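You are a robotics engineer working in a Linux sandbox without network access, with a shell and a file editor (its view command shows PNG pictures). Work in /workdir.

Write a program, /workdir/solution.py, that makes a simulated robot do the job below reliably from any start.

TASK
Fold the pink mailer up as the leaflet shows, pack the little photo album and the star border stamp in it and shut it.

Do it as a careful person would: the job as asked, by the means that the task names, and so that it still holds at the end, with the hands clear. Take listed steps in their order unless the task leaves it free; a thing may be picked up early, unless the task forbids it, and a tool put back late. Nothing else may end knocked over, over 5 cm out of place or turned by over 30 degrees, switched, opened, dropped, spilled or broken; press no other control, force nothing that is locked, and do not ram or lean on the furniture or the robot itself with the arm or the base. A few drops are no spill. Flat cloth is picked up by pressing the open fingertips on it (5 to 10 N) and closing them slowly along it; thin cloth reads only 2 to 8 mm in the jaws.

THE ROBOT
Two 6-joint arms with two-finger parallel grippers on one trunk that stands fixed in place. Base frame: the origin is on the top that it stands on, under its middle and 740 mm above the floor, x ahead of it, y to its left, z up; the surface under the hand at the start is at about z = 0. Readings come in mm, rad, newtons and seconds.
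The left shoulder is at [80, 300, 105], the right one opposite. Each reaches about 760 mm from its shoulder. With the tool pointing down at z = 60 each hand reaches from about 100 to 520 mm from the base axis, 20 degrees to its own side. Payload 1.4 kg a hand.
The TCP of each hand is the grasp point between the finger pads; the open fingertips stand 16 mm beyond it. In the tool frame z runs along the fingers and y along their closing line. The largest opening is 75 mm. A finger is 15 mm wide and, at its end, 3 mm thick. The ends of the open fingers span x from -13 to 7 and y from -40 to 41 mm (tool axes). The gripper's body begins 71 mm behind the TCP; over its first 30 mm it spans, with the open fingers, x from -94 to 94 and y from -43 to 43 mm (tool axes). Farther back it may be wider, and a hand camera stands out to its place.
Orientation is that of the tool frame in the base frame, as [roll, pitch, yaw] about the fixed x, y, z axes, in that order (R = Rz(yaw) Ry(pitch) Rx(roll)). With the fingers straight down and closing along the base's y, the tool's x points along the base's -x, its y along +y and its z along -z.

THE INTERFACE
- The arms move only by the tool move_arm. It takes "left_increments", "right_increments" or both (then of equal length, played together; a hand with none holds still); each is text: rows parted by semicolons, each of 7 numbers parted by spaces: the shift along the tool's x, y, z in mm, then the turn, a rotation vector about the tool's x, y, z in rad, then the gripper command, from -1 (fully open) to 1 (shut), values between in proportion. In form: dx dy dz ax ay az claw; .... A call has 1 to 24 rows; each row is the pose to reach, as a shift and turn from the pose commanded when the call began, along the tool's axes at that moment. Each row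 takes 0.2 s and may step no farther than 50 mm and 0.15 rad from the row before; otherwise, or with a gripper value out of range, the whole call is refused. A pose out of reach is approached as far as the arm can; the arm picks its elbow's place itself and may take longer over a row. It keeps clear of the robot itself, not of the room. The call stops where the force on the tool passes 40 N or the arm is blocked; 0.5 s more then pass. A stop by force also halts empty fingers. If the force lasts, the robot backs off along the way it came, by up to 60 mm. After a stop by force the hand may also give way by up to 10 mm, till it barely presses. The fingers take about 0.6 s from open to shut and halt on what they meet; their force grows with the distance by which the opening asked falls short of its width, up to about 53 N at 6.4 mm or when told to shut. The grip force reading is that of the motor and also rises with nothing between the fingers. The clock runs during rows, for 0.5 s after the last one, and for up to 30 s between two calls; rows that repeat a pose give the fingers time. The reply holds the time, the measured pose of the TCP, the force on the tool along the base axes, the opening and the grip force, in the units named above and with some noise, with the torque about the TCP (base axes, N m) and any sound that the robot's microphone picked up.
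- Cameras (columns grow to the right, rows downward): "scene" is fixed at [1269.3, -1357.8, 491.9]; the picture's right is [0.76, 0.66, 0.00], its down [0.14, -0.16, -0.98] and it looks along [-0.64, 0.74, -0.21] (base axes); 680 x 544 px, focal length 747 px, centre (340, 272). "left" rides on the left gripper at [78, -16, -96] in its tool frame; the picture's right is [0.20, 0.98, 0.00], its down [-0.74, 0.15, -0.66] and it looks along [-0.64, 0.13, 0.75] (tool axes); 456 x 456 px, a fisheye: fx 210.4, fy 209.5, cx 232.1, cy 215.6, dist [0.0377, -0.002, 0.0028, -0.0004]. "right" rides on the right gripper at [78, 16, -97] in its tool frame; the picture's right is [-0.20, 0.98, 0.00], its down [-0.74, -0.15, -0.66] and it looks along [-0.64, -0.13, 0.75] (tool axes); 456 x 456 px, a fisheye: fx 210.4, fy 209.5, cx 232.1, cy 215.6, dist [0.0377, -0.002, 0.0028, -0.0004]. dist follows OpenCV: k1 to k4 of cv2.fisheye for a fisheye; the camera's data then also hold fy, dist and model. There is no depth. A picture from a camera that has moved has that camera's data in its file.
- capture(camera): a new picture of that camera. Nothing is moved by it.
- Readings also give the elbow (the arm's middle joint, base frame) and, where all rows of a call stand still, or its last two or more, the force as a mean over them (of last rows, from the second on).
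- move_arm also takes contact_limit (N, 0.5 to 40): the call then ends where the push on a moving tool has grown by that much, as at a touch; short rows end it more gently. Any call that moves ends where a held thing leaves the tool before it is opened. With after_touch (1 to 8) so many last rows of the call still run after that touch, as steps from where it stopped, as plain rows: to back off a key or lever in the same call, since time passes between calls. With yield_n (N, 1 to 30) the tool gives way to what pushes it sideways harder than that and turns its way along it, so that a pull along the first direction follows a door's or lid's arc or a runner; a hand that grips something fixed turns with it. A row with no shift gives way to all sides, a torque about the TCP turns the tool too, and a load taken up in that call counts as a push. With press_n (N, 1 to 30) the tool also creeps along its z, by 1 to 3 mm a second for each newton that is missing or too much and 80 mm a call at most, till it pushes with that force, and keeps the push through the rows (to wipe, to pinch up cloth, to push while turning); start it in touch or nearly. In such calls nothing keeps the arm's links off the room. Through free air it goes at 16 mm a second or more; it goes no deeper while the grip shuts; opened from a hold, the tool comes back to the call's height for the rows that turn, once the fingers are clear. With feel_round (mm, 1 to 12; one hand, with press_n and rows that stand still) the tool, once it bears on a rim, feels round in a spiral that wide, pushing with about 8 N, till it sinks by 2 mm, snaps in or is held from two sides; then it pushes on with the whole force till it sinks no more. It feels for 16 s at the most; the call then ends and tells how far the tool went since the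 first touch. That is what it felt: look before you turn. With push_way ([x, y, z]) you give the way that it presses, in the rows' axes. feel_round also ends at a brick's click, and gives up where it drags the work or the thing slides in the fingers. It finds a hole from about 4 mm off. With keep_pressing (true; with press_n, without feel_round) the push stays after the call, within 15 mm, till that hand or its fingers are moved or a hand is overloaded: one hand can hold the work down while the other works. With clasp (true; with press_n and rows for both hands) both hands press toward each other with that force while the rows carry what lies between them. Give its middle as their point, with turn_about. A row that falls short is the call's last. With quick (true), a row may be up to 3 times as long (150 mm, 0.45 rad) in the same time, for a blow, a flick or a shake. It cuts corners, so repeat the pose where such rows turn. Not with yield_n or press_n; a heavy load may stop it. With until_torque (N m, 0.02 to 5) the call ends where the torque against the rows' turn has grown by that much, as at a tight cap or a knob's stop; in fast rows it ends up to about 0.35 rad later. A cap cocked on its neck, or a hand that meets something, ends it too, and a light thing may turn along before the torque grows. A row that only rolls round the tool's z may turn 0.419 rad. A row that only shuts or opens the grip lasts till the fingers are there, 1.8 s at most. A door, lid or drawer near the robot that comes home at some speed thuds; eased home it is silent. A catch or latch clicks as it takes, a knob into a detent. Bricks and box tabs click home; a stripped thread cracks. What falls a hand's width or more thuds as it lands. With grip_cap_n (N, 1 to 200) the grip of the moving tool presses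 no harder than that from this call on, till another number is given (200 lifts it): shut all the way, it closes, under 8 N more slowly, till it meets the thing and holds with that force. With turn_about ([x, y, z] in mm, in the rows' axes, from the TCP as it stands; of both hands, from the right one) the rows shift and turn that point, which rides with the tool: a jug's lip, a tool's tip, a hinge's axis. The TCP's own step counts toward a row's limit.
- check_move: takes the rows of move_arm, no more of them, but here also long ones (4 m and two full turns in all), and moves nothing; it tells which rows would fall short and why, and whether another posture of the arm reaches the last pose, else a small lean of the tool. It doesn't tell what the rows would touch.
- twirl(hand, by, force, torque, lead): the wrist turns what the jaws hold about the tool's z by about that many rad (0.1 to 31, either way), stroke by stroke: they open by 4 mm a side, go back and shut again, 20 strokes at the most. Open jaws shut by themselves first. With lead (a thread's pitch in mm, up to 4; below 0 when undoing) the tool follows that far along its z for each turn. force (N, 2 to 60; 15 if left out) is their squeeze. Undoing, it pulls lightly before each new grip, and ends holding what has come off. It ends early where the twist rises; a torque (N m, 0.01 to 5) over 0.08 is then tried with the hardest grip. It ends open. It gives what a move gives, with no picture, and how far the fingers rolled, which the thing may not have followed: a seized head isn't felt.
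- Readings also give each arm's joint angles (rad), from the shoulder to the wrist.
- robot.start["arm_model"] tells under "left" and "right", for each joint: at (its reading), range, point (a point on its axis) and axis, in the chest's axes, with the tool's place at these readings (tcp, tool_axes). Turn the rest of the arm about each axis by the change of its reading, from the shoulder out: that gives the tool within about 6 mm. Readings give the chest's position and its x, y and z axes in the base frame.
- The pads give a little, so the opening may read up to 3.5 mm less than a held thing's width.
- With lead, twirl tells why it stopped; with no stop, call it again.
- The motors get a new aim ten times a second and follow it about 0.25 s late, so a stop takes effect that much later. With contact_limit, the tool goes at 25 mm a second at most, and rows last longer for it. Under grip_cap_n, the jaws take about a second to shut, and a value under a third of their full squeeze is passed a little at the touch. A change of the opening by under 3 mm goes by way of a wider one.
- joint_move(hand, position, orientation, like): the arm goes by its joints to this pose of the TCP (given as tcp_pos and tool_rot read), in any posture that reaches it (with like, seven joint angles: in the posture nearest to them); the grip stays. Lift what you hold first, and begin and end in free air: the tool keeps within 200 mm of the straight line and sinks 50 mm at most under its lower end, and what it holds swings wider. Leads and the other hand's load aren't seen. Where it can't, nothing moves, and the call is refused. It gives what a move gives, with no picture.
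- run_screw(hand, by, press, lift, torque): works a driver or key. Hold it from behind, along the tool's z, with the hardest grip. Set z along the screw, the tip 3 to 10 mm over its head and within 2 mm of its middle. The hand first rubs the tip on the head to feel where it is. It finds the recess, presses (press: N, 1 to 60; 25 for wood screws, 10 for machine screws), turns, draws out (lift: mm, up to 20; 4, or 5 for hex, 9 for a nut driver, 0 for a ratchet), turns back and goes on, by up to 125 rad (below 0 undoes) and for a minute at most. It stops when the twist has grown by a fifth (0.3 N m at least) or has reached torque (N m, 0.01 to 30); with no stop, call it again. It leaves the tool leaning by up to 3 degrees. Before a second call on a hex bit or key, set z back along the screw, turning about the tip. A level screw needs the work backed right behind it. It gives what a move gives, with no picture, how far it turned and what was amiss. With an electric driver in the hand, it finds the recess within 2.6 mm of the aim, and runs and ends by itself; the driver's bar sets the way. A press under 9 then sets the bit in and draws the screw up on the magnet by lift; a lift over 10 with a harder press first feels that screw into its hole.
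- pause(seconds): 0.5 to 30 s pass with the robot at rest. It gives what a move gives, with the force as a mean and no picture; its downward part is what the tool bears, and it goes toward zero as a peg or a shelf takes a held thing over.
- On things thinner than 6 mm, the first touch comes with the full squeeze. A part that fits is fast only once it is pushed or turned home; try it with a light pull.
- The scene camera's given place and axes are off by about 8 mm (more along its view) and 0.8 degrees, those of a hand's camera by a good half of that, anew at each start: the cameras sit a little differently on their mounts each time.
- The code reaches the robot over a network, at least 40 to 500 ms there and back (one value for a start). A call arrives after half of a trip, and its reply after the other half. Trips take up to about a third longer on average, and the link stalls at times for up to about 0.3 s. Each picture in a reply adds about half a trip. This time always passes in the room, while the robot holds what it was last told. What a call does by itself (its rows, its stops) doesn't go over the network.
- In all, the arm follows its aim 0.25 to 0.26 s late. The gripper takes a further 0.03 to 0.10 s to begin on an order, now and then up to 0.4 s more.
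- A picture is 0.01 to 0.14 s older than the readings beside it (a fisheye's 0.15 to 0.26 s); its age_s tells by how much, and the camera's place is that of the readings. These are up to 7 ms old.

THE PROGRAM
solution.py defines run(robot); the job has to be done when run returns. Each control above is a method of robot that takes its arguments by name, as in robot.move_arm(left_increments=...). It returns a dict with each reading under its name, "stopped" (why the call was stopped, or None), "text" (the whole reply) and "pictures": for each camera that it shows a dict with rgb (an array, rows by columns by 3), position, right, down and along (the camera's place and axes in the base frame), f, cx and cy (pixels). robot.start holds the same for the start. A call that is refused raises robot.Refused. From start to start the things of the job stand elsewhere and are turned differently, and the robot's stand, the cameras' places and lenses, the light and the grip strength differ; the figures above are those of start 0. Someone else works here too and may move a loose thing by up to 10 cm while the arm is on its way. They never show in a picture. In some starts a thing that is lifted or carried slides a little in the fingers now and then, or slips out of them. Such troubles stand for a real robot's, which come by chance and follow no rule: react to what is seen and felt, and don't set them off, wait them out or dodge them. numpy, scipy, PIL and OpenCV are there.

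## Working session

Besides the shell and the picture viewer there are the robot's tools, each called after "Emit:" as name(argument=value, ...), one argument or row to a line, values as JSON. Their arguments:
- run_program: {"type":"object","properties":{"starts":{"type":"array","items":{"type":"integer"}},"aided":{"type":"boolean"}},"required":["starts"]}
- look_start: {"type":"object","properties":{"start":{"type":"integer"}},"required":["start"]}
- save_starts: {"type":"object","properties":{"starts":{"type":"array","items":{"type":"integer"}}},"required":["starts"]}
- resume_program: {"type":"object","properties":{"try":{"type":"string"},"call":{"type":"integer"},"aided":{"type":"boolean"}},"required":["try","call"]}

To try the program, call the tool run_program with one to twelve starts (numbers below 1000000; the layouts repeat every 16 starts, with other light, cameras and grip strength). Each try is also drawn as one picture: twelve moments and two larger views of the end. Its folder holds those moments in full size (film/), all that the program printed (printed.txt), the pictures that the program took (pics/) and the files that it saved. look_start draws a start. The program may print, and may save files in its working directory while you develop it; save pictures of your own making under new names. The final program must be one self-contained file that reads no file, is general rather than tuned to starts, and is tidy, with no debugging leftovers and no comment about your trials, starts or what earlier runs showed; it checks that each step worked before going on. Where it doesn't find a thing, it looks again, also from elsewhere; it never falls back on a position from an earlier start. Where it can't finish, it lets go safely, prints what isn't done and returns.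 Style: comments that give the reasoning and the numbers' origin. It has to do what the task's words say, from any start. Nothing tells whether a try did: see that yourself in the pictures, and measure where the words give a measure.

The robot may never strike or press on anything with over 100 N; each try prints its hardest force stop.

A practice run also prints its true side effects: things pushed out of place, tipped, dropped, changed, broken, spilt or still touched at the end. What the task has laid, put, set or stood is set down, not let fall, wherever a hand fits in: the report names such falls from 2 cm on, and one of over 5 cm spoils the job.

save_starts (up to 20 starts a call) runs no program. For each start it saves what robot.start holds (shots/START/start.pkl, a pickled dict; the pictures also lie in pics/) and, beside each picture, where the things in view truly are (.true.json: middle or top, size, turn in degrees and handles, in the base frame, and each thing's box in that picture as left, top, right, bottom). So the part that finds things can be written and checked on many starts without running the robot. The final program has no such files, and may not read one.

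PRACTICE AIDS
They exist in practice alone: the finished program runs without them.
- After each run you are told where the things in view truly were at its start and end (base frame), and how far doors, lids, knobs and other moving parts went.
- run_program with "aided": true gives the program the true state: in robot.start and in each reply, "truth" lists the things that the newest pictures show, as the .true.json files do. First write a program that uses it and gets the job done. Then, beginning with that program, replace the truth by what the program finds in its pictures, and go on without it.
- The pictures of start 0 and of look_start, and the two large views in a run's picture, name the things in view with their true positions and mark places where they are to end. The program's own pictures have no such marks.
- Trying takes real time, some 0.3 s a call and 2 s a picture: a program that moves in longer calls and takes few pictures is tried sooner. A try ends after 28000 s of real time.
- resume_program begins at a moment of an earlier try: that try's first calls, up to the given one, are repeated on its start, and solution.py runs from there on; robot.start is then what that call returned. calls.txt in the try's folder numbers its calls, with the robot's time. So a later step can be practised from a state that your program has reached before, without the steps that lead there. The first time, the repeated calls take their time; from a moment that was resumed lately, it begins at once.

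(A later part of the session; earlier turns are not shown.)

View /workdir/leaf.png

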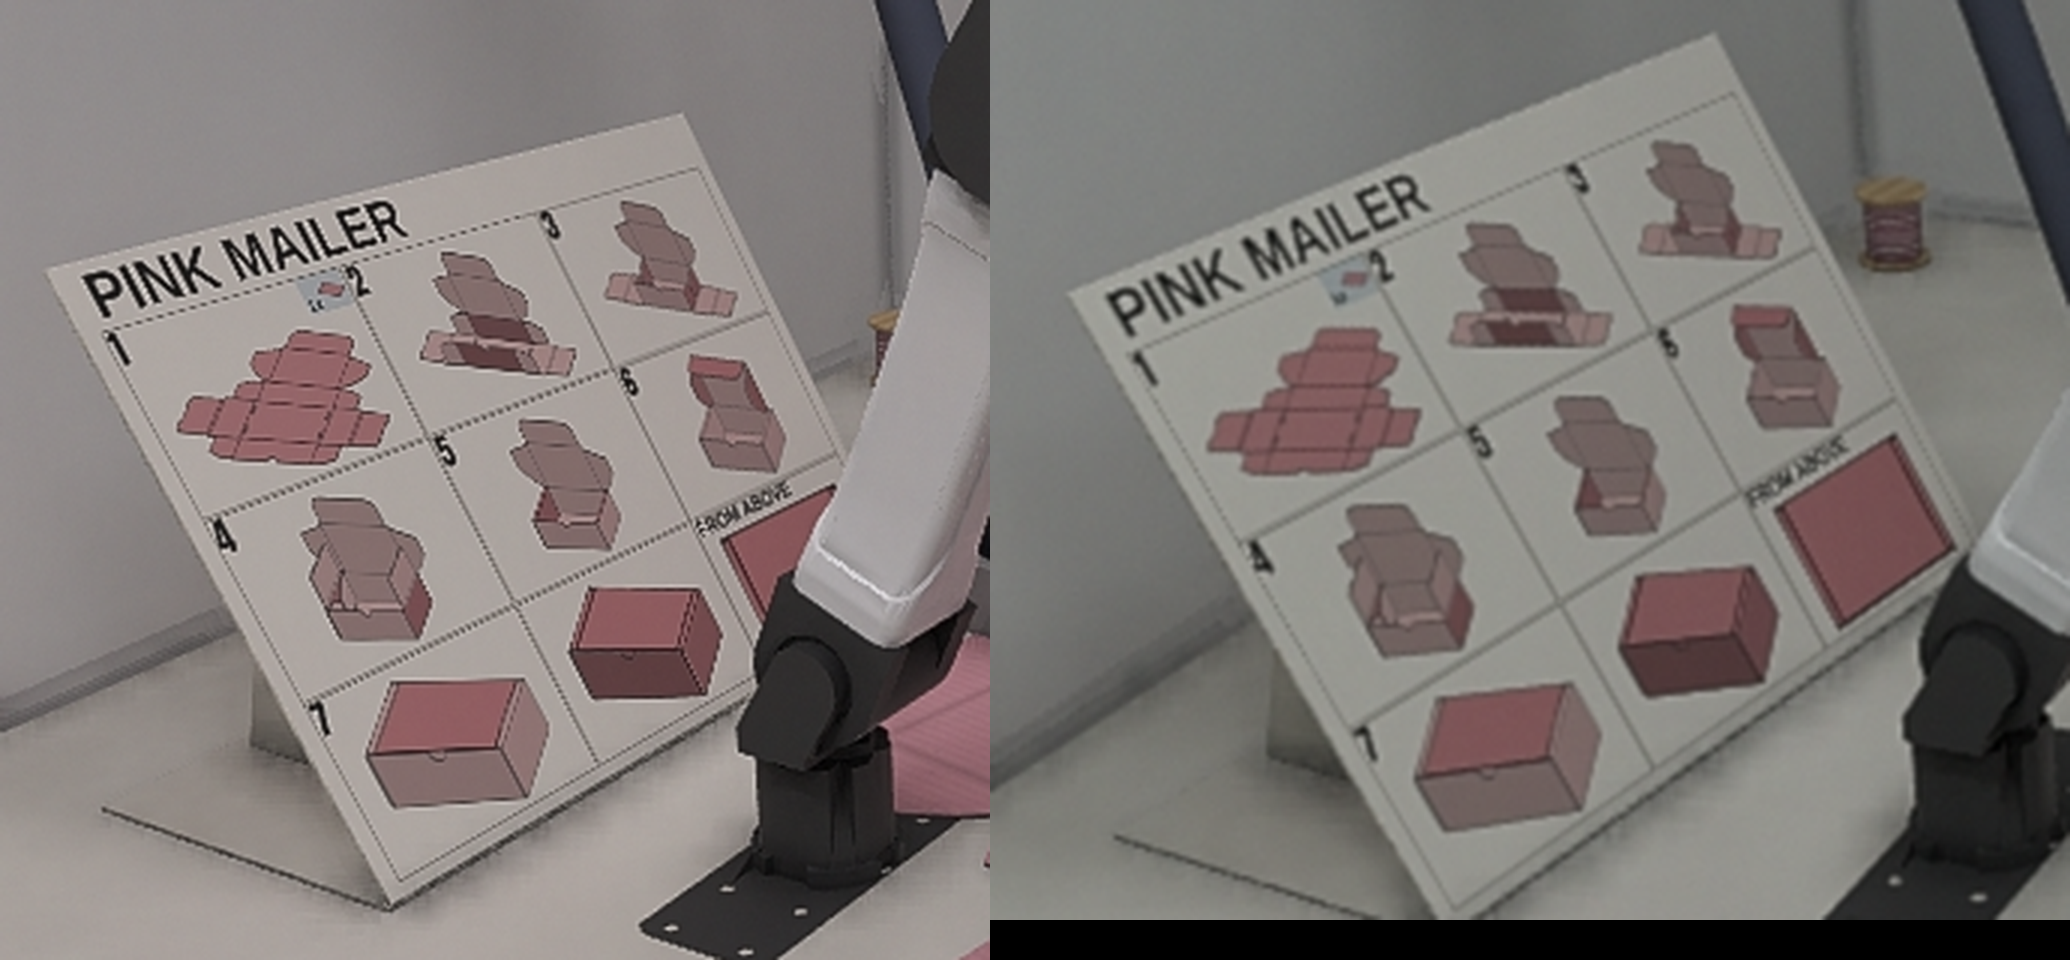

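View /workdir/top9.png

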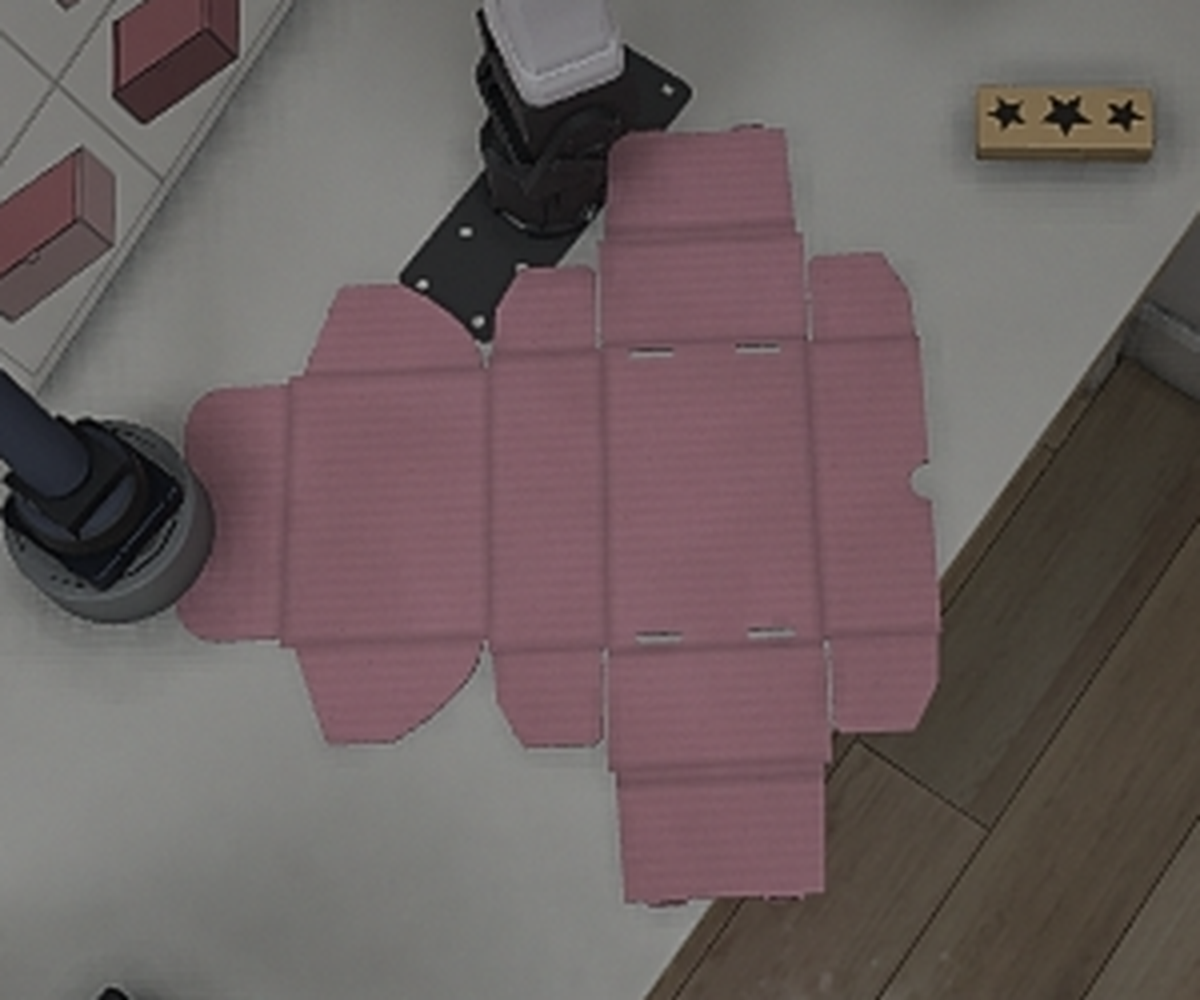

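```bash
cd /workdir; cat > geo0.py <<'E'
import json,numpy as np,collections
A=collections.defaultdict(list)
for s in range(16):
    T={}
    for c in ['scene','left','right']:
        for t in json.load(open(f'shots/{s}/pics/000_{c}.true.json'))['things']:
            T[t['name']]=t
    m=T['pink mailer'];c=np.array(m['centre']);a=np.radians(m['yaw']-90)
    R=np.array([[np.cos(a),-np.sin(a),0],[np.sin(a),np.cos(a),0],[0,0,1]])
    c[2]=0
    for n,t in T.items():
        if 'moves' in t:
            A[n].append((R.T@(t['centre']-c),R.T@(t['pivot']-c),R.T@np.array(t['axis']),R.T@(t['handles'][0]-c) if 'handles' in t else np.zeros(3),t['shut_open']+[t['now']]))
        elif n not in('pink mailer','little photo album','star border stamp','pink mailer inside'): print(s,t)
np.set_printoptions(precision=1,suppress=True)
for n,v in sorted(A.items()):
    v=np.array(v);print(n,len(v),*v.mean(0))
E
python3 geo0.py
```

```text
0 {'name': 'folded cream baby top', 'centre': [-149.0, -787.0, 34.0], 'size': [163.0, 178.0, 20.0], 'yaw': 91.0, 'tilt': 0, 'foot_top_z': [24.0, 44.0]}
0 {'name': 'folded blue baby top', 'centre': [-154.0, -788.0, 14.0], 'size': [163.0, 178.0, 20.0], 'yaw': 89.0, 'tilt': 0, 'foot_top_z': [2.0, 26.0]}
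0 {'name': 'cream keepsake tray', 'centre': [-152.0, -790.0, 13.0], 'size': [200.0, 220.0, 25.0], 'yaw': 90.0, 'tilt': 0, 'foot_top_z': [0.0, 25.0], 'box': [14, -2, 75, 58]}
pink mailer back wall 13 [-88.    0.1   2. ] [-56.6   0.    2. ] [0. 1. 0.] [0. 0. 0.] [90.  0.  0.]
pink mailer front wall 16 [87.6 -0.2  2. ] [56.4 -0.3  2. ] [-0. -1.  0.] [0. 0. 0.] [90.  0.  0.]
pink mailer left back ear 13 [ -87.  -109.8    2. ] [-89.  -84.8   2. ] [-1.  0.  0.] [ -82.9 -129.3    2. ] [90.  0.  0.]
pink mailer left front ear 14 [  86.6 -110.1    2. ] [ 88.7 -84.9   2. ] [-1.  0.  0.] [  82.6 -129.4    2. ] [90.  0.  0.]
pink mailer left inner wall 14 [  -0.1 -189.2    2. ] [  -0.2 -158.1    2. ] [-1.  0.  0.] [  -0.4 -212.3    2. ] [90.  0.  0.]
pink mailer left lid wing 6 [-174.9 -100.1    2. ] [-173.   -76.9    2. ] [-1.  0.  0.] [-186.5 -122.7    2. ] [90.  0.  0.]
pink mailer left outer wall 14 [  -0. -120.    2.] [ -0.1 -88.2   2. ] [-1.  0.  0.] [0. 0. 0.] [90.  0.  0.]
pink mailer left wall top 15 [  -0.4 -154.7    2. ] [  -0.3 -151.4    2. ] [-1.  0.  0.] [0. 0. 0.] [90.  0.  0.]
pink mailer lid 2 [-174.1   -1.1    2. ] [-119.1   -0.9    2. ] [-0.  1.  0.] [0. 0. 0.] [90.  0.  0.]
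pink mailer right back ear 14 [-86.5 110.    2. ] [-88.6  85.1   2. ] [ 1. -0.  0.] [-82.6 129.5   2. ] [90.  0.  0.]
pink mailer right front ear 16 [ 86.7 109.9   2. ] [88.8 84.7  2. ] [ 1. -0.  0.] [ 82.9 129.3   2. ] [90.  0.  0.]
pink mailer right inner wall 15 [  0.1 189.2   2. ] [ -0.  158.1   2. ] [ 1. -0.  0.] [ -0.  212.4   2. ] [90.  0.  0.]
pink mailer right lid wing 5 [-174.6  100.8    2. ] [-172.5   77.5    2. ] [ 1. -0.  0.] [-186.   123.6    2. ] [90.  0.  0.]
pink mailer right outer wall 16 [  0.2 120.1   2. ] [-0.  88.3  2. ] [ 1. -0.  0.] [0. 0. 0.] [90.  0.  0.]
pink mailer right wall top 16 [  0.  154.8   2. ] [  0.2 151.3   2. ] [ 1. -0.  0.] [0. 0. 0.] [90.  0.  0.]
```

Emit:
look_start(
  start=7,
)

```text
time: 0.0
left_tcp_pos: [232.5, 499.5, 132.1]
left_tool_rot: [3.138, -0.003, -3.137]
left_contact_force: [0.4, 0.2, -0.4]
left_moment: [-0.01, -0.02, 0.05]
left_opening: 75.1
left_finger_force: 0.1
left_joint angles: [-0.742, 0.084, 0.0, 1.71, 1.347, 1.576, -0.737]
left_elbow: [92.5, 328.7, 367.0]
right_tcp_pos: [288.1, -438.9, 131.3]
right_tool_rot: [-3.138, -0.005, 3.136]
right_contact_force: [0.1, -0.6, -0.3]
right_moment: [-0.02, 0.03, -0.03]
right_opening: 75.0
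right_finger_force: 0.1
right_joint angles: [-0.469, 0.131, 0.0, 1.663, 1.351, 1.576, -0.466]
right_elbow: [108.9, -326.2, 368.6]
chest position: [-0.0, -0.1, 105.0]
chest axes: [[1.0, 0.0, 0.0], [0.0, 1.0, 0.0], [0.0, 0.0, 1.0]]
pictures: runs/002_start7/pics/000_scene.png, runs/002_start7/pics/000_right.png, runs/002_start7/pics/000_left.png
```

```bash
cd /workdir; cat > rect.py <<'E'
import json,numpy as np,pickle,cv2
def proj(c,P):
    d=P-c['position'];x=d@c['right'];y=d@c['down'];z=d@c['along']
    if c.get('model')=='fisheye':
        r=np.hypot(x,y);th=np.arctan2(r,z);k=c['dist'];td=th*(1+k[0]*th**2+k[1]*th**4+k[2]*th**6+k[3]*th**8)
        return np.stack([c['cx']+c['f']*td*x/np.maximum(r,1e-9),c['cy']+c['fy']*td*y/np.maximum(r,1e-9)],-1)
    return np.stack([c['cx']+c['f']*x/z,c['cy']+c['f']*y/z],-1)
if __name__=='__main__':
    ims=[]
    for s in range(16):
        d=pickle.load(open(f'shots/{s}/start.pkl','rb'));c=d['pictures']['scene']
        X,Y=np.meshgrid(np.arange(500,-300,-3.),np.arange(750,-750,-3.),indexing='ij')
        uv=proj(c,np.stack([X,Y,0*X],-1)).astype('f4')
        im=cv2.remap(c['rgb'],uv[...,0],uv[...,1],cv2.INTER_LINEAR)[...,::-1].copy()
        for x in range(-200,500,200):
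            for y in range(-600,700,200): cv2.circle(im,(int((750-y)/3),int((500-x)/3)),1,(0,255,255),-1)
        cv2.putText(im,str(s),(5,20),0,.7,(0,255,0),2)
        ims.append(im)
    cv2.imwrite('rect_all.png',np.vstack([np.hstack(ims[i:i+4]) for i in range(0,16,4)]))
    s=9;d=pickle.load(open(f'shots/{s}/start.pkl','rb'));c=d['pictures']['scene']
    a=np.radians(38);X,Y=np.meshgrid(np.arange(-320,160,.4),np.arange(250,-250,-.4))
    P=np.stack([245+X*np.cos(a)-Y*np.sin(a),202+X*np.sin(a)+Y*np.cos(a),0*X+3],-1)
    uv=proj(c,P).astype('f4');im=cv2.remap(c['rgb'],uv[...,0],uv[...,1],cv2.INTER_CUBIC)[...,::-1].copy()
    for x in range(-300,160,50):
        for y in range(-200,250,50): cv2.circle(im,(int((x+320)/.4),int((250-y)/.4)),2,(0,255,255),-1)
    cv2.imwrite('rect9.png',im)
E
python3 rect.py
```

```text
(no output)
```

View /workdir/rect_all.png

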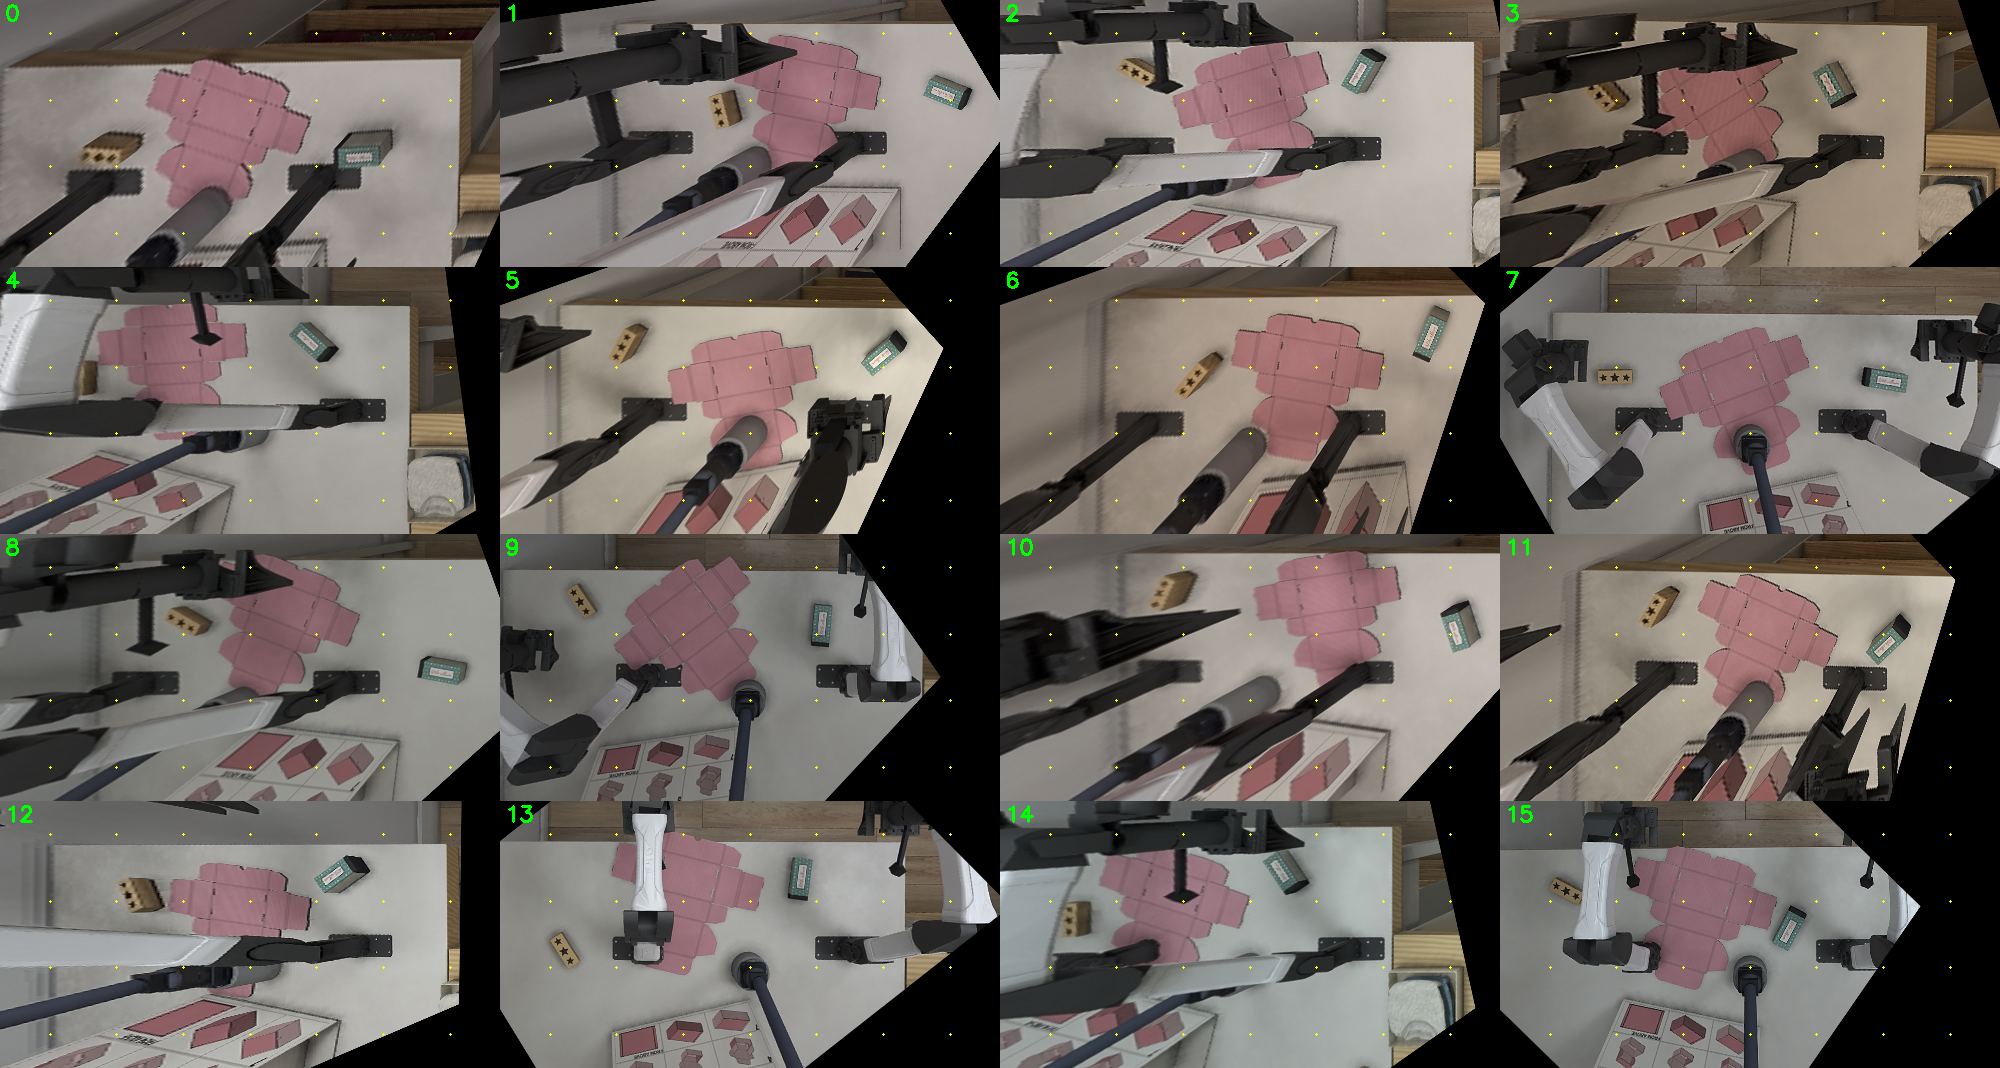

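```bash
cd /workdir; python3 -c "import mujoco;print(mujoco.__version__)"; mkdir -p dev; cat > dev/lib0.py <<'E'
import numpy as np, cv2, pickle, time
from scipy.spatial.transform import Rotation as Rot
np.set_printoptions(precision=1,suppress=True,linewidth=200)
DOWN=np.diag([-1.,1,-1])
def Rz(d): return Rot.from_euler('z',d,degrees=True).as_matrix()
def Ry(d): return Rot.from_euler('y',d,degrees=True).as_matrix()
def Rx(d): return Rot.from_euler('x',d,degrees=True).as_matrix()
def rv(R): return Rot.from_matrix(R).as_rotvec()
def rm(v): return Rot.from_rotvec(v).as_matrix()
A=lambda *a: np.array(a,float)
class Bot:
    def __init__(s,robot):
        s.r=robot;s.last=robot.start;s.log=[]
        s.cmd={h:[*s.pose(h),1-2*min(1,s.last[h+'_opening']/75)] for h in('left','right')}
    def pose(s,h): return np.array(s.last[h+'_tcp_pos'],float),Rot.from_euler('xyz',s.last[h+'_tool_rot']).as_matrix()
    def show(s,h,tag=''):
        p,R=s.pose(h);c=s.cmd[h]
        print(tag,h,'t',s.last['time'],'cmd',c[0],'err',p-c[0],'rot',np.degrees(rv(R@c[1].T)),'F',s.last[h+'_contact_force'],'open',s.last[h+'_opening'],s.last['stopped'] or '')
    def go(s,step=25,astep=.12,hold=0,**ways):
        kw={k:ways.pop(k) for k in list(ways) if k not in('left','right')}
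        n=max(len(w) for w in ways.values());cur={h:list(s.cmd[h]) for h in ways};rows={h:[] for h in ways}
        for i in range(n):
            tg={h:[c if v is None else v for v,c in zip(w[min(i,len(w)-1)],cur[h])] for h,w in ways.items()}
            m=int(max(1,*[np.ceil(max(np.linalg.norm(tg[h][0]-cur[h][0])/step,np.linalg.norm(rv(tg[h][1]@cur[h][1].T))/astep)) for h in ways]))
            for h in ways:
                for k in range(1,m+1):
                    f=k/m;rows[h].append([cur[h][0]+f*(tg[h][0]-cur[h][0]),rm(f*rv(tg[h][1]@cur[h][1].T))@cur[h][1],cur[h][2]+f*(tg[h][2]-cur[h][2])])
            cur=tg
        for h in rows: rows[h]+= [rows[h][-1]]*hold
        N=len(rows[h])
        for i in range(0,N,24):
            a={}
            for h in rows:
                p0,R0,_=s.cmd[h]
                a[h+'_increments']=';'.join(' '.join('%.5f'%v for v in[*(R0.T@(p-p0)),*rv(R0.T@R),g]) for p,R,g in rows[h][i:i+24])
            s.last=s.r.move_arm(**a,**kw)
            for h in rows: s.cmd[h]=list(rows[h][i:i+24][-1])
            s.log.append(({h:list(c) for h,c in s.cmd.items()},{k:v for k,v in s.last.items() if k!='pictures'}))
            if s.last['stopped']:
                print('STOP',s.last['stopped'])
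                for h in rows: s.cmd[h][:2]=s.pose(h)
                return False
        return True
    def jm(s,h,p,R):
        s.last=s.r.joint_move(hand=h,position=list(map(float,p)),orientation=list(map(float,Rot.from_matrix(R).as_euler('xyz'))))
        s.cmd[h][:2]=np.array(p,float),R
    def cap(s,c,tag=None):
        r=s.r.capture(camera=c)
        if tag: pickle.dump({k:(v if k!='pictures' else {a:dict(b) for a,b in v.items()}) for k,v in r.items()}|{'last':{k:v for k,v in s.last.items() if k!='pictures'}},open(tag+'.pkl','wb'))
        return r
def angles(r):
    return {t['name'][12:]:t.get('now') if 'now' in t else (t.get('centre'),t.get('yaw'),t.get('tilt')) for t in things(r) if t['name'].startswith('pink mailer') and 'inside' not in t['name']}
def things(r):
    t=r.get('truth') or []
    return t['things'] if isinstance(t,dict) else t
E
cat > dev/e1.py <<'E'
def run(robot):
    b=Bot(robot)
    print(type(robot.start['truth']),str(robot.start['truth'])[:300])
    t=time.time()
    b.go(left=[(A(300,120,160),Rz(-30)@DOWN,1)],right=[(A(260,-250,160),Rz(10)@DOWN,1)])
    print(time.time()-t,b.last['text'],list(b.last.keys()),list(b.last['pictures'].keys()))
    b.show('left');b.show('right')
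    t=time.time();r=b.cap('left','l1');print(time.time()-t,r['text'],list(r.keys()),angles(r))
    b.cap('right','r1')
    for z in (60,40,30,25,22,20,18,16,14,12,10,6,2,-2,6,14,20,30):
        b.go(left=[(A(250,0,z),None,None)]);b.show('left')
    b.cap('left','l2');b.cap('scene','s2')
    for d in (2,4,6,8,10,8,6,4,2,0):
        b.go(left=[(A(250+d,0,30),None,None)]);b.show('left')
    for d in (2,4,6,8,10,8,6,4,2,0):
        b.go(left=[(A(250,d,30),None,None)]);b.show('left')
    t=time.time()
    b.jm('left',A(250,0,120),Rz(-90)@DOWN);b.show('left');print(time.time()-t,b.last['text'])
    b.go(right=[(A(250,-130,100),Rz(90)@Ry(-30)@DOWN,-1)]);b.show('right')
    b.cap('right','r2')
    b.go(left=[(None,Rz(0)@DOWN,None)]);b.show('left')
    b.cap('right','r3');b.cap('left','l3')
    b.go(left=[(None,None,-1)]);b.show('left')
    b.cap('right','r4')
    print(robot.check_move(left_increments='0 0 0 0 1.0 0 1;0 -400 0 0 0 0 1')['text'])
E
cat dev/lib0.py dev/e1.py > solution.py
```

```text
3.10.0
```

Emit:
run_program(
  starts=[11],
  aided=true,
)

```text
start 11: the program ran to its end; ended at 44 s after 52 calls; force stops 0; side effects: none; picture: runs/003_start11/film.png
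truly, at the start (base frame, mm): pink mailer middle [224.0, -24.0, 2.0], turned 68.0 degrees; little photo album middle [201.0, -413.0, 10.0], turned 134.0 degrees; pink mailer inside top [220.0, -22.0, 3.0], turned 68.0 degrees; star border stamp middle [283.0, 299.0, 11.0], turned 151.0 degrees; pink mailer right inner wall middle [295.0, 151.0, 2.0], turned to 0.0 degrees (shut 90.0, open 0.0); pink mailer right wall top middle [282.0, 120.0, 2.0], turned to 0.0 degrees (shut 90.0, open 0.0); pink mailer right outer wall middle [269.0, 87.0, 2.0], turned to -0.0 degrees (shut 90.0, open 0.0); pink mailer right front ear middle [345.0, 45.0, 2.0], turned to -0.0 degrees (shut 90.0, open 0.0); pink mailer right back ear middle [185.0, 111.0, 2.0], turned to 0.0 degrees (shut 90.0, open 0.0); pink mailer left inner wall middle [152.0, -199.0, 2.0], turned to 0.0 degrees (shut 90.0, open 0.0); pink mailer left wall top middle [165.0, -167.0, 2.0], turned to 0.0 degrees (shut 90.0, open 0.0); pink mailer left front ear middle [262.0, -158.0, 2.0], turned to -0.0 degrees (shut 90.0, open 0.0); pink mailer right lid wing middle [100.0, 135.0, 2.0], turned to 0.0 degrees (shut 90.0, open 0.0); pink mailer left outer wall middle [178.0, -135.0, 2.0], turned to -0.0 degrees (shut 90.0, open 0.0); pink mailer front wall middle [305.0, -57.0, 2.0], turned to 0.0 degrees (shut 90.0, open 0.0); pink mailer back wall middle [142.0, 10.0, 2.0], turned to -0.0 degrees (shut 90.0, open 0.0)
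truly, at the end (base frame, mm): pink mailer middle [224.0, -24.0, 2.0], turned 68.0 degrees; little photo album middle [201.0, -413.0, 10.0], turned 134.0 degrees; pink mailer inside top [220.0, -22.0, 3.0], turned 68.0 degrees; star border stamp middle [283.0, 299.0, 11.0], turned 151.0 degrees; pink mailer left front ear middle [262.0, -158.0, 2.0], turned to 0.0 degrees (shut 90.0, open 0.0); pink mailer left outer wall middle [178.0, -135.0, 2.0], turned to 0.0 degrees (shut 90.0, open 0.0); pink mailer right outer wall middle [269.0, 87.0, 2.0], turned to 0.0 degrees (shut 90.0, open 0.0); pink mailer left wall top middle [165.0, -167.0, 2.0], turned to -0.0 degrees (shut 90.0, open 0.0); pink mailer front wall middle [305.0, -57.0, 2.0], turned to 0.0 degrees (shut 90.0, open 0.0); pink mailer right front ear middle [345.0, 45.0, 2.0], turned to 0.0 degrees (shut 90.0, open 0.0); pink mailer left inner wall middle [152.0, -199.0, 2.0], turned to -0.0 degrees (shut 90.0, open 0.0); pink mailer back wall middle [142.0, 10.0, 2.0], turned to 0.0 degrees (shut 90.0, open 0.0); pink mailer right wall top middle [282.0, 120.0, 2.0], turned to -0.0 degrees (shut 90.0, open 0.0); pink mailer right back ear middle [185.0, 111.0, 2.0], turned to 0.0 degrees (shut 90.0, open 0.0); pink mailer right inner wall middle [295.0, 151.0, 2.0], turned to -0.0 degrees (shut 90.0, open 0.0); pink mailer left back ear middle [102.0, -93.0, 2.0], turned to -0.0 degrees (shut 90.0, open 0.0)
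truly, parts that move: pink mailer right inner wall turns from 90 (shut) to 0 (open) degrees: 0 at the start, 0 to 0 on the way, -0 at the end; pink mailer right wall top turns from 90 (shut) to 0 (open) degrees: 0 at the start, 0 to 0 on the way, -0 at the end; pink mailer right outer wall turns from 90 (shut) to 0 (open) degrees: -0 at the start, -0 to -0 on the way, 0 at the end; pink mailer right front ear turns from 90 (shut) to 0 (open) degrees: -0 at the start, -0 to -0 on the way, 0 at the end; pink mailer right back ear turns from 90 (shut) to 0 (open) degrees: 0 at the start, 0 to 0 on the way, 0 at the end; pink mailer left inner wall turns from 90 (shut) to 0 (open) degrees: 0 at the start, 0 to 0 on the way, -0 at the end; pink mailer left wall top turns from 90 (shut) to 0 (open) degrees: 0 at the start, 0 to 0 on the way, -0 at the end; pink mailer left front ear turns from 90 (shut) to 0 (open) degrees: -0 at the start, -0 to -0 on the way, 0 at the end
3 -1.4] rot [ 0.1  0.4 -0.4] F [1.4, -1.3, -0.7] open 0.0 
 left t 29.2 cmd [250.   2.  30.] err [-1.7  0.4 -1.1] rot [ 0.1  0.4 -0.3] F [1.7, -2.1, 0.1] open 0.0 
 left t 30.0 cmd [250.   4.  30.] err [-2.1  0.2 -0.4] rot [ 0.1  0.4 -0.2] F [2.4, -1.9, 0.6] open 0.0 
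 left t 30.9 cmd [250.   6.  30.] err [-2.1 -0.4  0.3] rot [ 0.   0.5 -0.1] F [1.6, -2.9, 0.3] open 0.0 
 left t 31.8 cmd [250.   8.  30.] err [-2.5 -0.8 -0.5] rot [0.  0.5 0. ] F [1.2, -2.6, 0.2] open 0.0 
 left t 32.6 cmd [250.  10.  30.] err [-2.5 -0.2 -0.6] rot [0.1 0.4 0.1] F [1.1, -2.3, -0.3] open 0.0 
 left t 33.5 cmd [250.   8.  30.] err [-2.  -0.7  0.8] rot [-0.2  0.2  0. ] F [-1.9, 1.3, -0.4] open 0.0 
 left t 34.3 cmd [250.   6.  30.] err [-1.  -1.1  1.1] rot [-0.4  0.1 -0.1] F [-1.1, 2.0, 0.3] open 0.0 
 left t 35.1 cmd [250.   4.  30.] err [-0.6 -0.7  0.8] rot [-0.4  0.1 -0.2] F [-0.6, 2.5, -0.8] open 0.0 
 left t 36.0 cmd [250.   2.  30.] err [-0.1 -0.7 -0.1] rot [-0.4  0.1 -0.3] F [-1.8, 2.0, -1.0] open 0.0 
 left t 36.8 cmd [250.   0.  30.] err [-0.3 -1.6  0.2] rot [-0.4 -0.  -0.4] F [-1.7, 2.2, 0.5] open 0.0 
 left t 38.0 cmd [250.   0. 120.] err [ 0.1 -0.1 -1.7] rot [-0.1  0.1  0.3] F [-0.7, 1.4, -1.2] open 0.0 
0.9188909530639648 time: 38.0
left_tcp_pos: [250.1, -0.1, 118.3]
left_tool_rot: [-3.14, 0.002, 1.576]
left_contact_force: [-0.7, 1.4, -1.2]
left_moment: [-0.01, -0.02, 0.06]
left_opening: 0.0
left_finger_force: 42.7
left_joint angles: [1.065, 0.48, 0.0, 1.255, 1.407, 1.569, -0.501]
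left_elbow: [131.0, 174.7, 338.3]
right_tcp_pos: [259.5, -249.9, 159.2]
right_tool_rot: [3.138, 0.002, -2.964]
right_contact_force: [-0.5, -0.5, 1.1]
right_moment: [0.03, -0.05, 0.0]
right_opening: 0.0
right_finger_force: 43.0
right_joint angles: [0.232, -0.08, 0.0, 1.766, 1.454, 1.567, 0.054]
right_elbow: [58.7, -299.1, 368.9]
chest position: [-0.0, -0.0, 105.0]
chest axes: [[1.0, 0.0, 0.0], [0.0, 1.0, 0.0], [0.0, 0.0, 1.0]]
 right t 40.8 cmd [ 250. -130.  100.] err [  3.4 -27.9  13.6] rot [ -5.7   4.6 -18.4] F [-0.3, 0.4, 2.7] open 63.6 
 left t 41.8 cmd [250.   0. 120.] err [-1.4  3.4 -0.3] rot [  0.2   1.  -89.9] F [-0.3, 1.1, -3.6] open 0.0 
 left t 43.5 cmd [250.   0. 120.] err [-1.1  3.8 -0.2] rot [  0.5   1.  -89.8] F [-0.3, 0.1, -1.9] open 75.0 
left hand would fall short: row 1, 2 (row 1: the arm would meet the other arm; short by 0.0 mm and 0.995 rad; no clear posture reaches the last pose from here; it does with the tool turned by [-0.367, -0.367, 0.0] rad about the base axes)
```

```bash
ls -R /workdir/runs | tail -60
```

```text
000_left.json
000_left.png
000_right.json
000_right.png
000_scene.json
000_scene.png

/workdir/runs/003_start11:
calls.txt
film
film.png
l1.pkl
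l2.pkl
l3.pkl
pics
printed.txt
r1.pkl
r2.pkl
r3.pkl
r4.pkl
s2.pkl
solution.py

/workdir/runs/003_start11/film:
00_0s.png
01_5s.png
02_11s.png
03_11s.png
04_16s.png
05_20s.png
06_25s.png
07_31s.png
08_36s.png
09_36s.png
10_42s.png
11_44s.png

/workdir/runs/003_start11/pics:
000_left.json
000_left.png
000_right.json
000_right.png
000_scene.json
000_scene.png
002_left.json
002_left.png
003_right.json
003_right.png
025_left.json
025_left.png
026_scene.json
026_scene.png
052_right.json
052_right.png
055_right.json
055_right.png
056_left.json
056_left.png
058_right.json
058_right.png
```

```bash
cd /workdir/runs/003_start11; sed -n '1p;20,50p' printed.txt | cut -c1-420; cd /workdir; cat > dev/mont.py <<'E'
import sys,cv2,numpy as np,os
out=sys.argv[1];cols=int(sys.argv[2]);sc=float(sys.argv[3]);fs=sys.argv[4:]
ims=[]
for f in fs:
    im=cv2.imread(f);im=cv2.resize(im,None,fx=sc,fy=sc,interpolation=cv2.INTER_CUBIC if sc>1 else cv2.INTER_AREA)
    im=(255*(im/255.)**.7).astype('u1');cv2.putText(im,os.path.basename(f)[:-4],(4,16),0,.55,(0,255,255),1);ims.append(im)
h=max(i.shape[0] for i in ims);w=max(i.shape[1] for i in ims)
W=np.zeros((h*-(-len(ims)//cols),w*cols,3),'u1')
for k,i in enumerate(ims): W[k//cols*h:k//cols*h+i.shape[0],k%cols*w:k%cols*w+i.shape[1]]=i
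cv2.imwrite(out,W)
E
python3 dev/mont.py m.png 4 1 $(ls runs/003_start11/pics/0[0-9][1-9]*[tt].png)
```

```text
<class 'list'> [{'name': 'pink mailer', 'centre': [224.0, -24.0, 2.0], 'size': [176.0, 113.0, 3.0], 'yaw': 68.0, 'tilt': 0, 'foot_top_z': [0.0, 3.0]}, {'name': 'little photo album', 'centre': [201.0, -413.0, 10.0], 'size': [121.0, 52.0, 20.0], 'yaw': 134.0, 'tilt': 0, 'foot_top_z': [0.0, 20.0]}, {'name': 'pink mai
right joints allow a turn about the tool's z of: [2.094, -2.269]
chest position: [-0.0, -0.0, 105.0]
chest axes: [[1.0, 0.0, 0.0], [0.0, 1.0, 0.0], [0.0, 0.0, 1.0]] ['stopped', 'text', 'time', 'left_tcp_pos', 'left_tool_rot', 'left_contact_force', 'left_moment', 'left_opening', 'left_finger_force', 'left_joint angles', 'left_elbow', 'right_tcp_pos', 'right_tool_rot', 'right_contact_force', 'right_moment', 'right_opening', 'right_finger_force', 'right_joint angles', 'right_elbow', "left joints allow a turn about the 
 left t 2.8 cmd [300. 120. 160.] err [-0.2  0.   0.8] rot [-0.3 -0.1 -0.3] F [1.0, -1.1, 1.8] open 0.0 
 right t 2.8 cmd [ 260. -250.  160.] err [-0.7  0.  -1.2] rot [ 0.1 -0.1  0.2] F [-0.2, -0.5, -1.3] open 0.0 
0.7034957408905029 taken ['stopped', 'text', 'taken', 'truth', 'pictures'] {'': ([224.0, -24.0, 2.0], 68.0, 0), 'right wall top': 0.0, 'right inner wall': 0.0, 'right outer wall': -0.0, 'right front ear': -0.0, 'left front ear': -0.0, 'right back ear': 0.0, 'left inner wall': 0.0, 'left wall top': 0.0, 'left outer wall': -0.0, 'front wall': 0.0, 'back wall': -0.0, 'right lid wing': 0.0}
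 left t 5.2 cmd [250.   0.  60.] err [-1.4  1.1  1.2] rot [-0.3  0.4 -0.3] F [-0.7, 2.8, -0.6] open 0.0 
 left t 6.1 cmd [250.   0.  40.] err [-1.  -0.   2.9] rot [-0.4  0.2 -0.3] F [-0.2, 0.5, 1.1] open 0.0 
 left t 6.9 cmd [250.   0.  30.] err [-1.2 -0.2  3.6] rot [-0.4  0.2 -0.3] F [-0.4, -0.3, 1.2] open 0.0 
 left t 7.8 cmd [250.   0.  25.] err [-0.2 -0.3  3.3] rot [-0.3  0.3 -0.2] F [-0.1, 0.1, 0.9] open 0.0 
 left t 8.6 cmd [250.   0.  22.] err [-1.2  0.3  1.7] rot [-0.   0.1 -0.3] F [-1.2, 1.1, 0.0] open 0.0 
 left t 9.4 cmd [250.   0.  20.] err [-0.6  0.2  1.9] rot [-0.1  0.2 -0.2] F [-0.7, 0.1, 0.5] open 0.0 
 left t 10.2 cmd [250.   0.  18.] err [-0.7 -0.1  3.3] rot [-0.2  0.1 -0.3] F [2.6, -2.5, 7.7] open 0.0 
 left t 11.1 cmd [250.   0.  16.] err [-0.4  0.   4.9] rot [-0.2  0.1 -0.2] F [-0.6, -0.1, 8.1] open 0.0 
 left t 11.9 cmd [250.   0.  14.] err [-1.1 -0.   6.6] rot [-0.1  0.2 -0.3] F [1.5, -1.2, 12.1] open 0.0 
 left t 12.8 cmd [250.   0.  12.] err [-1.2  0.1  8.1] rot [-0.2  0.1 -0.3] F [2.5, -3.3, 17.3] open 0.0 
 left t 13.6 cmd [250.   0.  10.] err [-1.6 -0.2  9.5] rot [-0.2  0.1 -0.3] F [1.5, -1.8, 21.3] open 0.0 
 left t 14.5 cmd [250.   0.   6.] err [-2.5  1.7 11.9] rot [-0.   0.4 -0.3] F [3.0, -2.3, 25.0] open 0.0 
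 left t 15.3 cmd [250.   0.   2.] err [-3.1  2.1 14.5] rot [-0.2  0.6 -0.3] F [2.8, -0.9, 29.7] open 0.0 
 left t 16.2 cmd [250.   0.  -2.] err [-3.4  2.4 15.6] rot [-0.   0.7 -0.3] F [3.2, -0.7, 31.8] open 0.0 
 left t 17.0 cmd [250.   0.   6.] err [-2.6  1.2 12.2] rot [-0.4  0.5 -0.3] F [1.7, -0.5, 24.9] open 0.0 
 left t 17.8 cmd [250.   0.  14.] err [-1.6 -0.3  6.3] rot [-0.5  0.3 -0.3] F [0.4, 0.8, 10.8] open 0.0 
 left t 18.7 cmd [250.   0.  20.] err [-1.7 -0.2  1.8] rot [-0.5  0.1 -0.3] F [-1.2, 2.6, 1.3] open 0.0 
 left t 19.5 cmd [250.   0.  30.] err [-0.9  0.2 -2.7] rot [-0.2  0.2 -0.3] F [-0.4, 0.1, -0.5] open 0.0 
 left t 20.8 cmd [252.   0.  30.] err [-1.4 -0.4 -0.8] rot [-0.3  0.2 -0.2] F [-0.8, 1.5, -0.6] open 0.0 
 left t 21.6 cmd [254.   0.  30.] err [-1.4 -1.3  0.2] rot [-0.4  0.1 -0.1] F [-2.2, 2.3, -0.4] open 0.0 
 left t 22.5 cmd [256.   0.  30.] err [-1.4 -1.1 -0.3] rot [-0.4  0.1  0.1] F [0.3, -0.9, -0.2] open 0.0 
 left t 23.3 cmd [258.   0.  30.] err [-1.8 -1.3 -0.2] rot [-0.4  0.1  0.1] F [-1.2, 2.0, -0.7] open 0.0 
 left t 24.1 cmd [260.   0.  30.] err [-1.9 -1.2 -0.2] rot [-0.4  0.1  0.1] F [-2.8, 1.5, -1.5] open 0.0 
 left t 25.0 cmd [258.   0.  30.] err [-1.5 -0.9 -0.6] rot [-0.2  0.1  0. ] F [0.5, -0.6, 0.0] open 0.0 
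 left t 25.8 cmd [256.   0.  30.] err [-0.7 -0.8 -1.1] rot [-0.2  0.3 -0.2] F [0.8, -1.7, -0.9] open 0.0 
```

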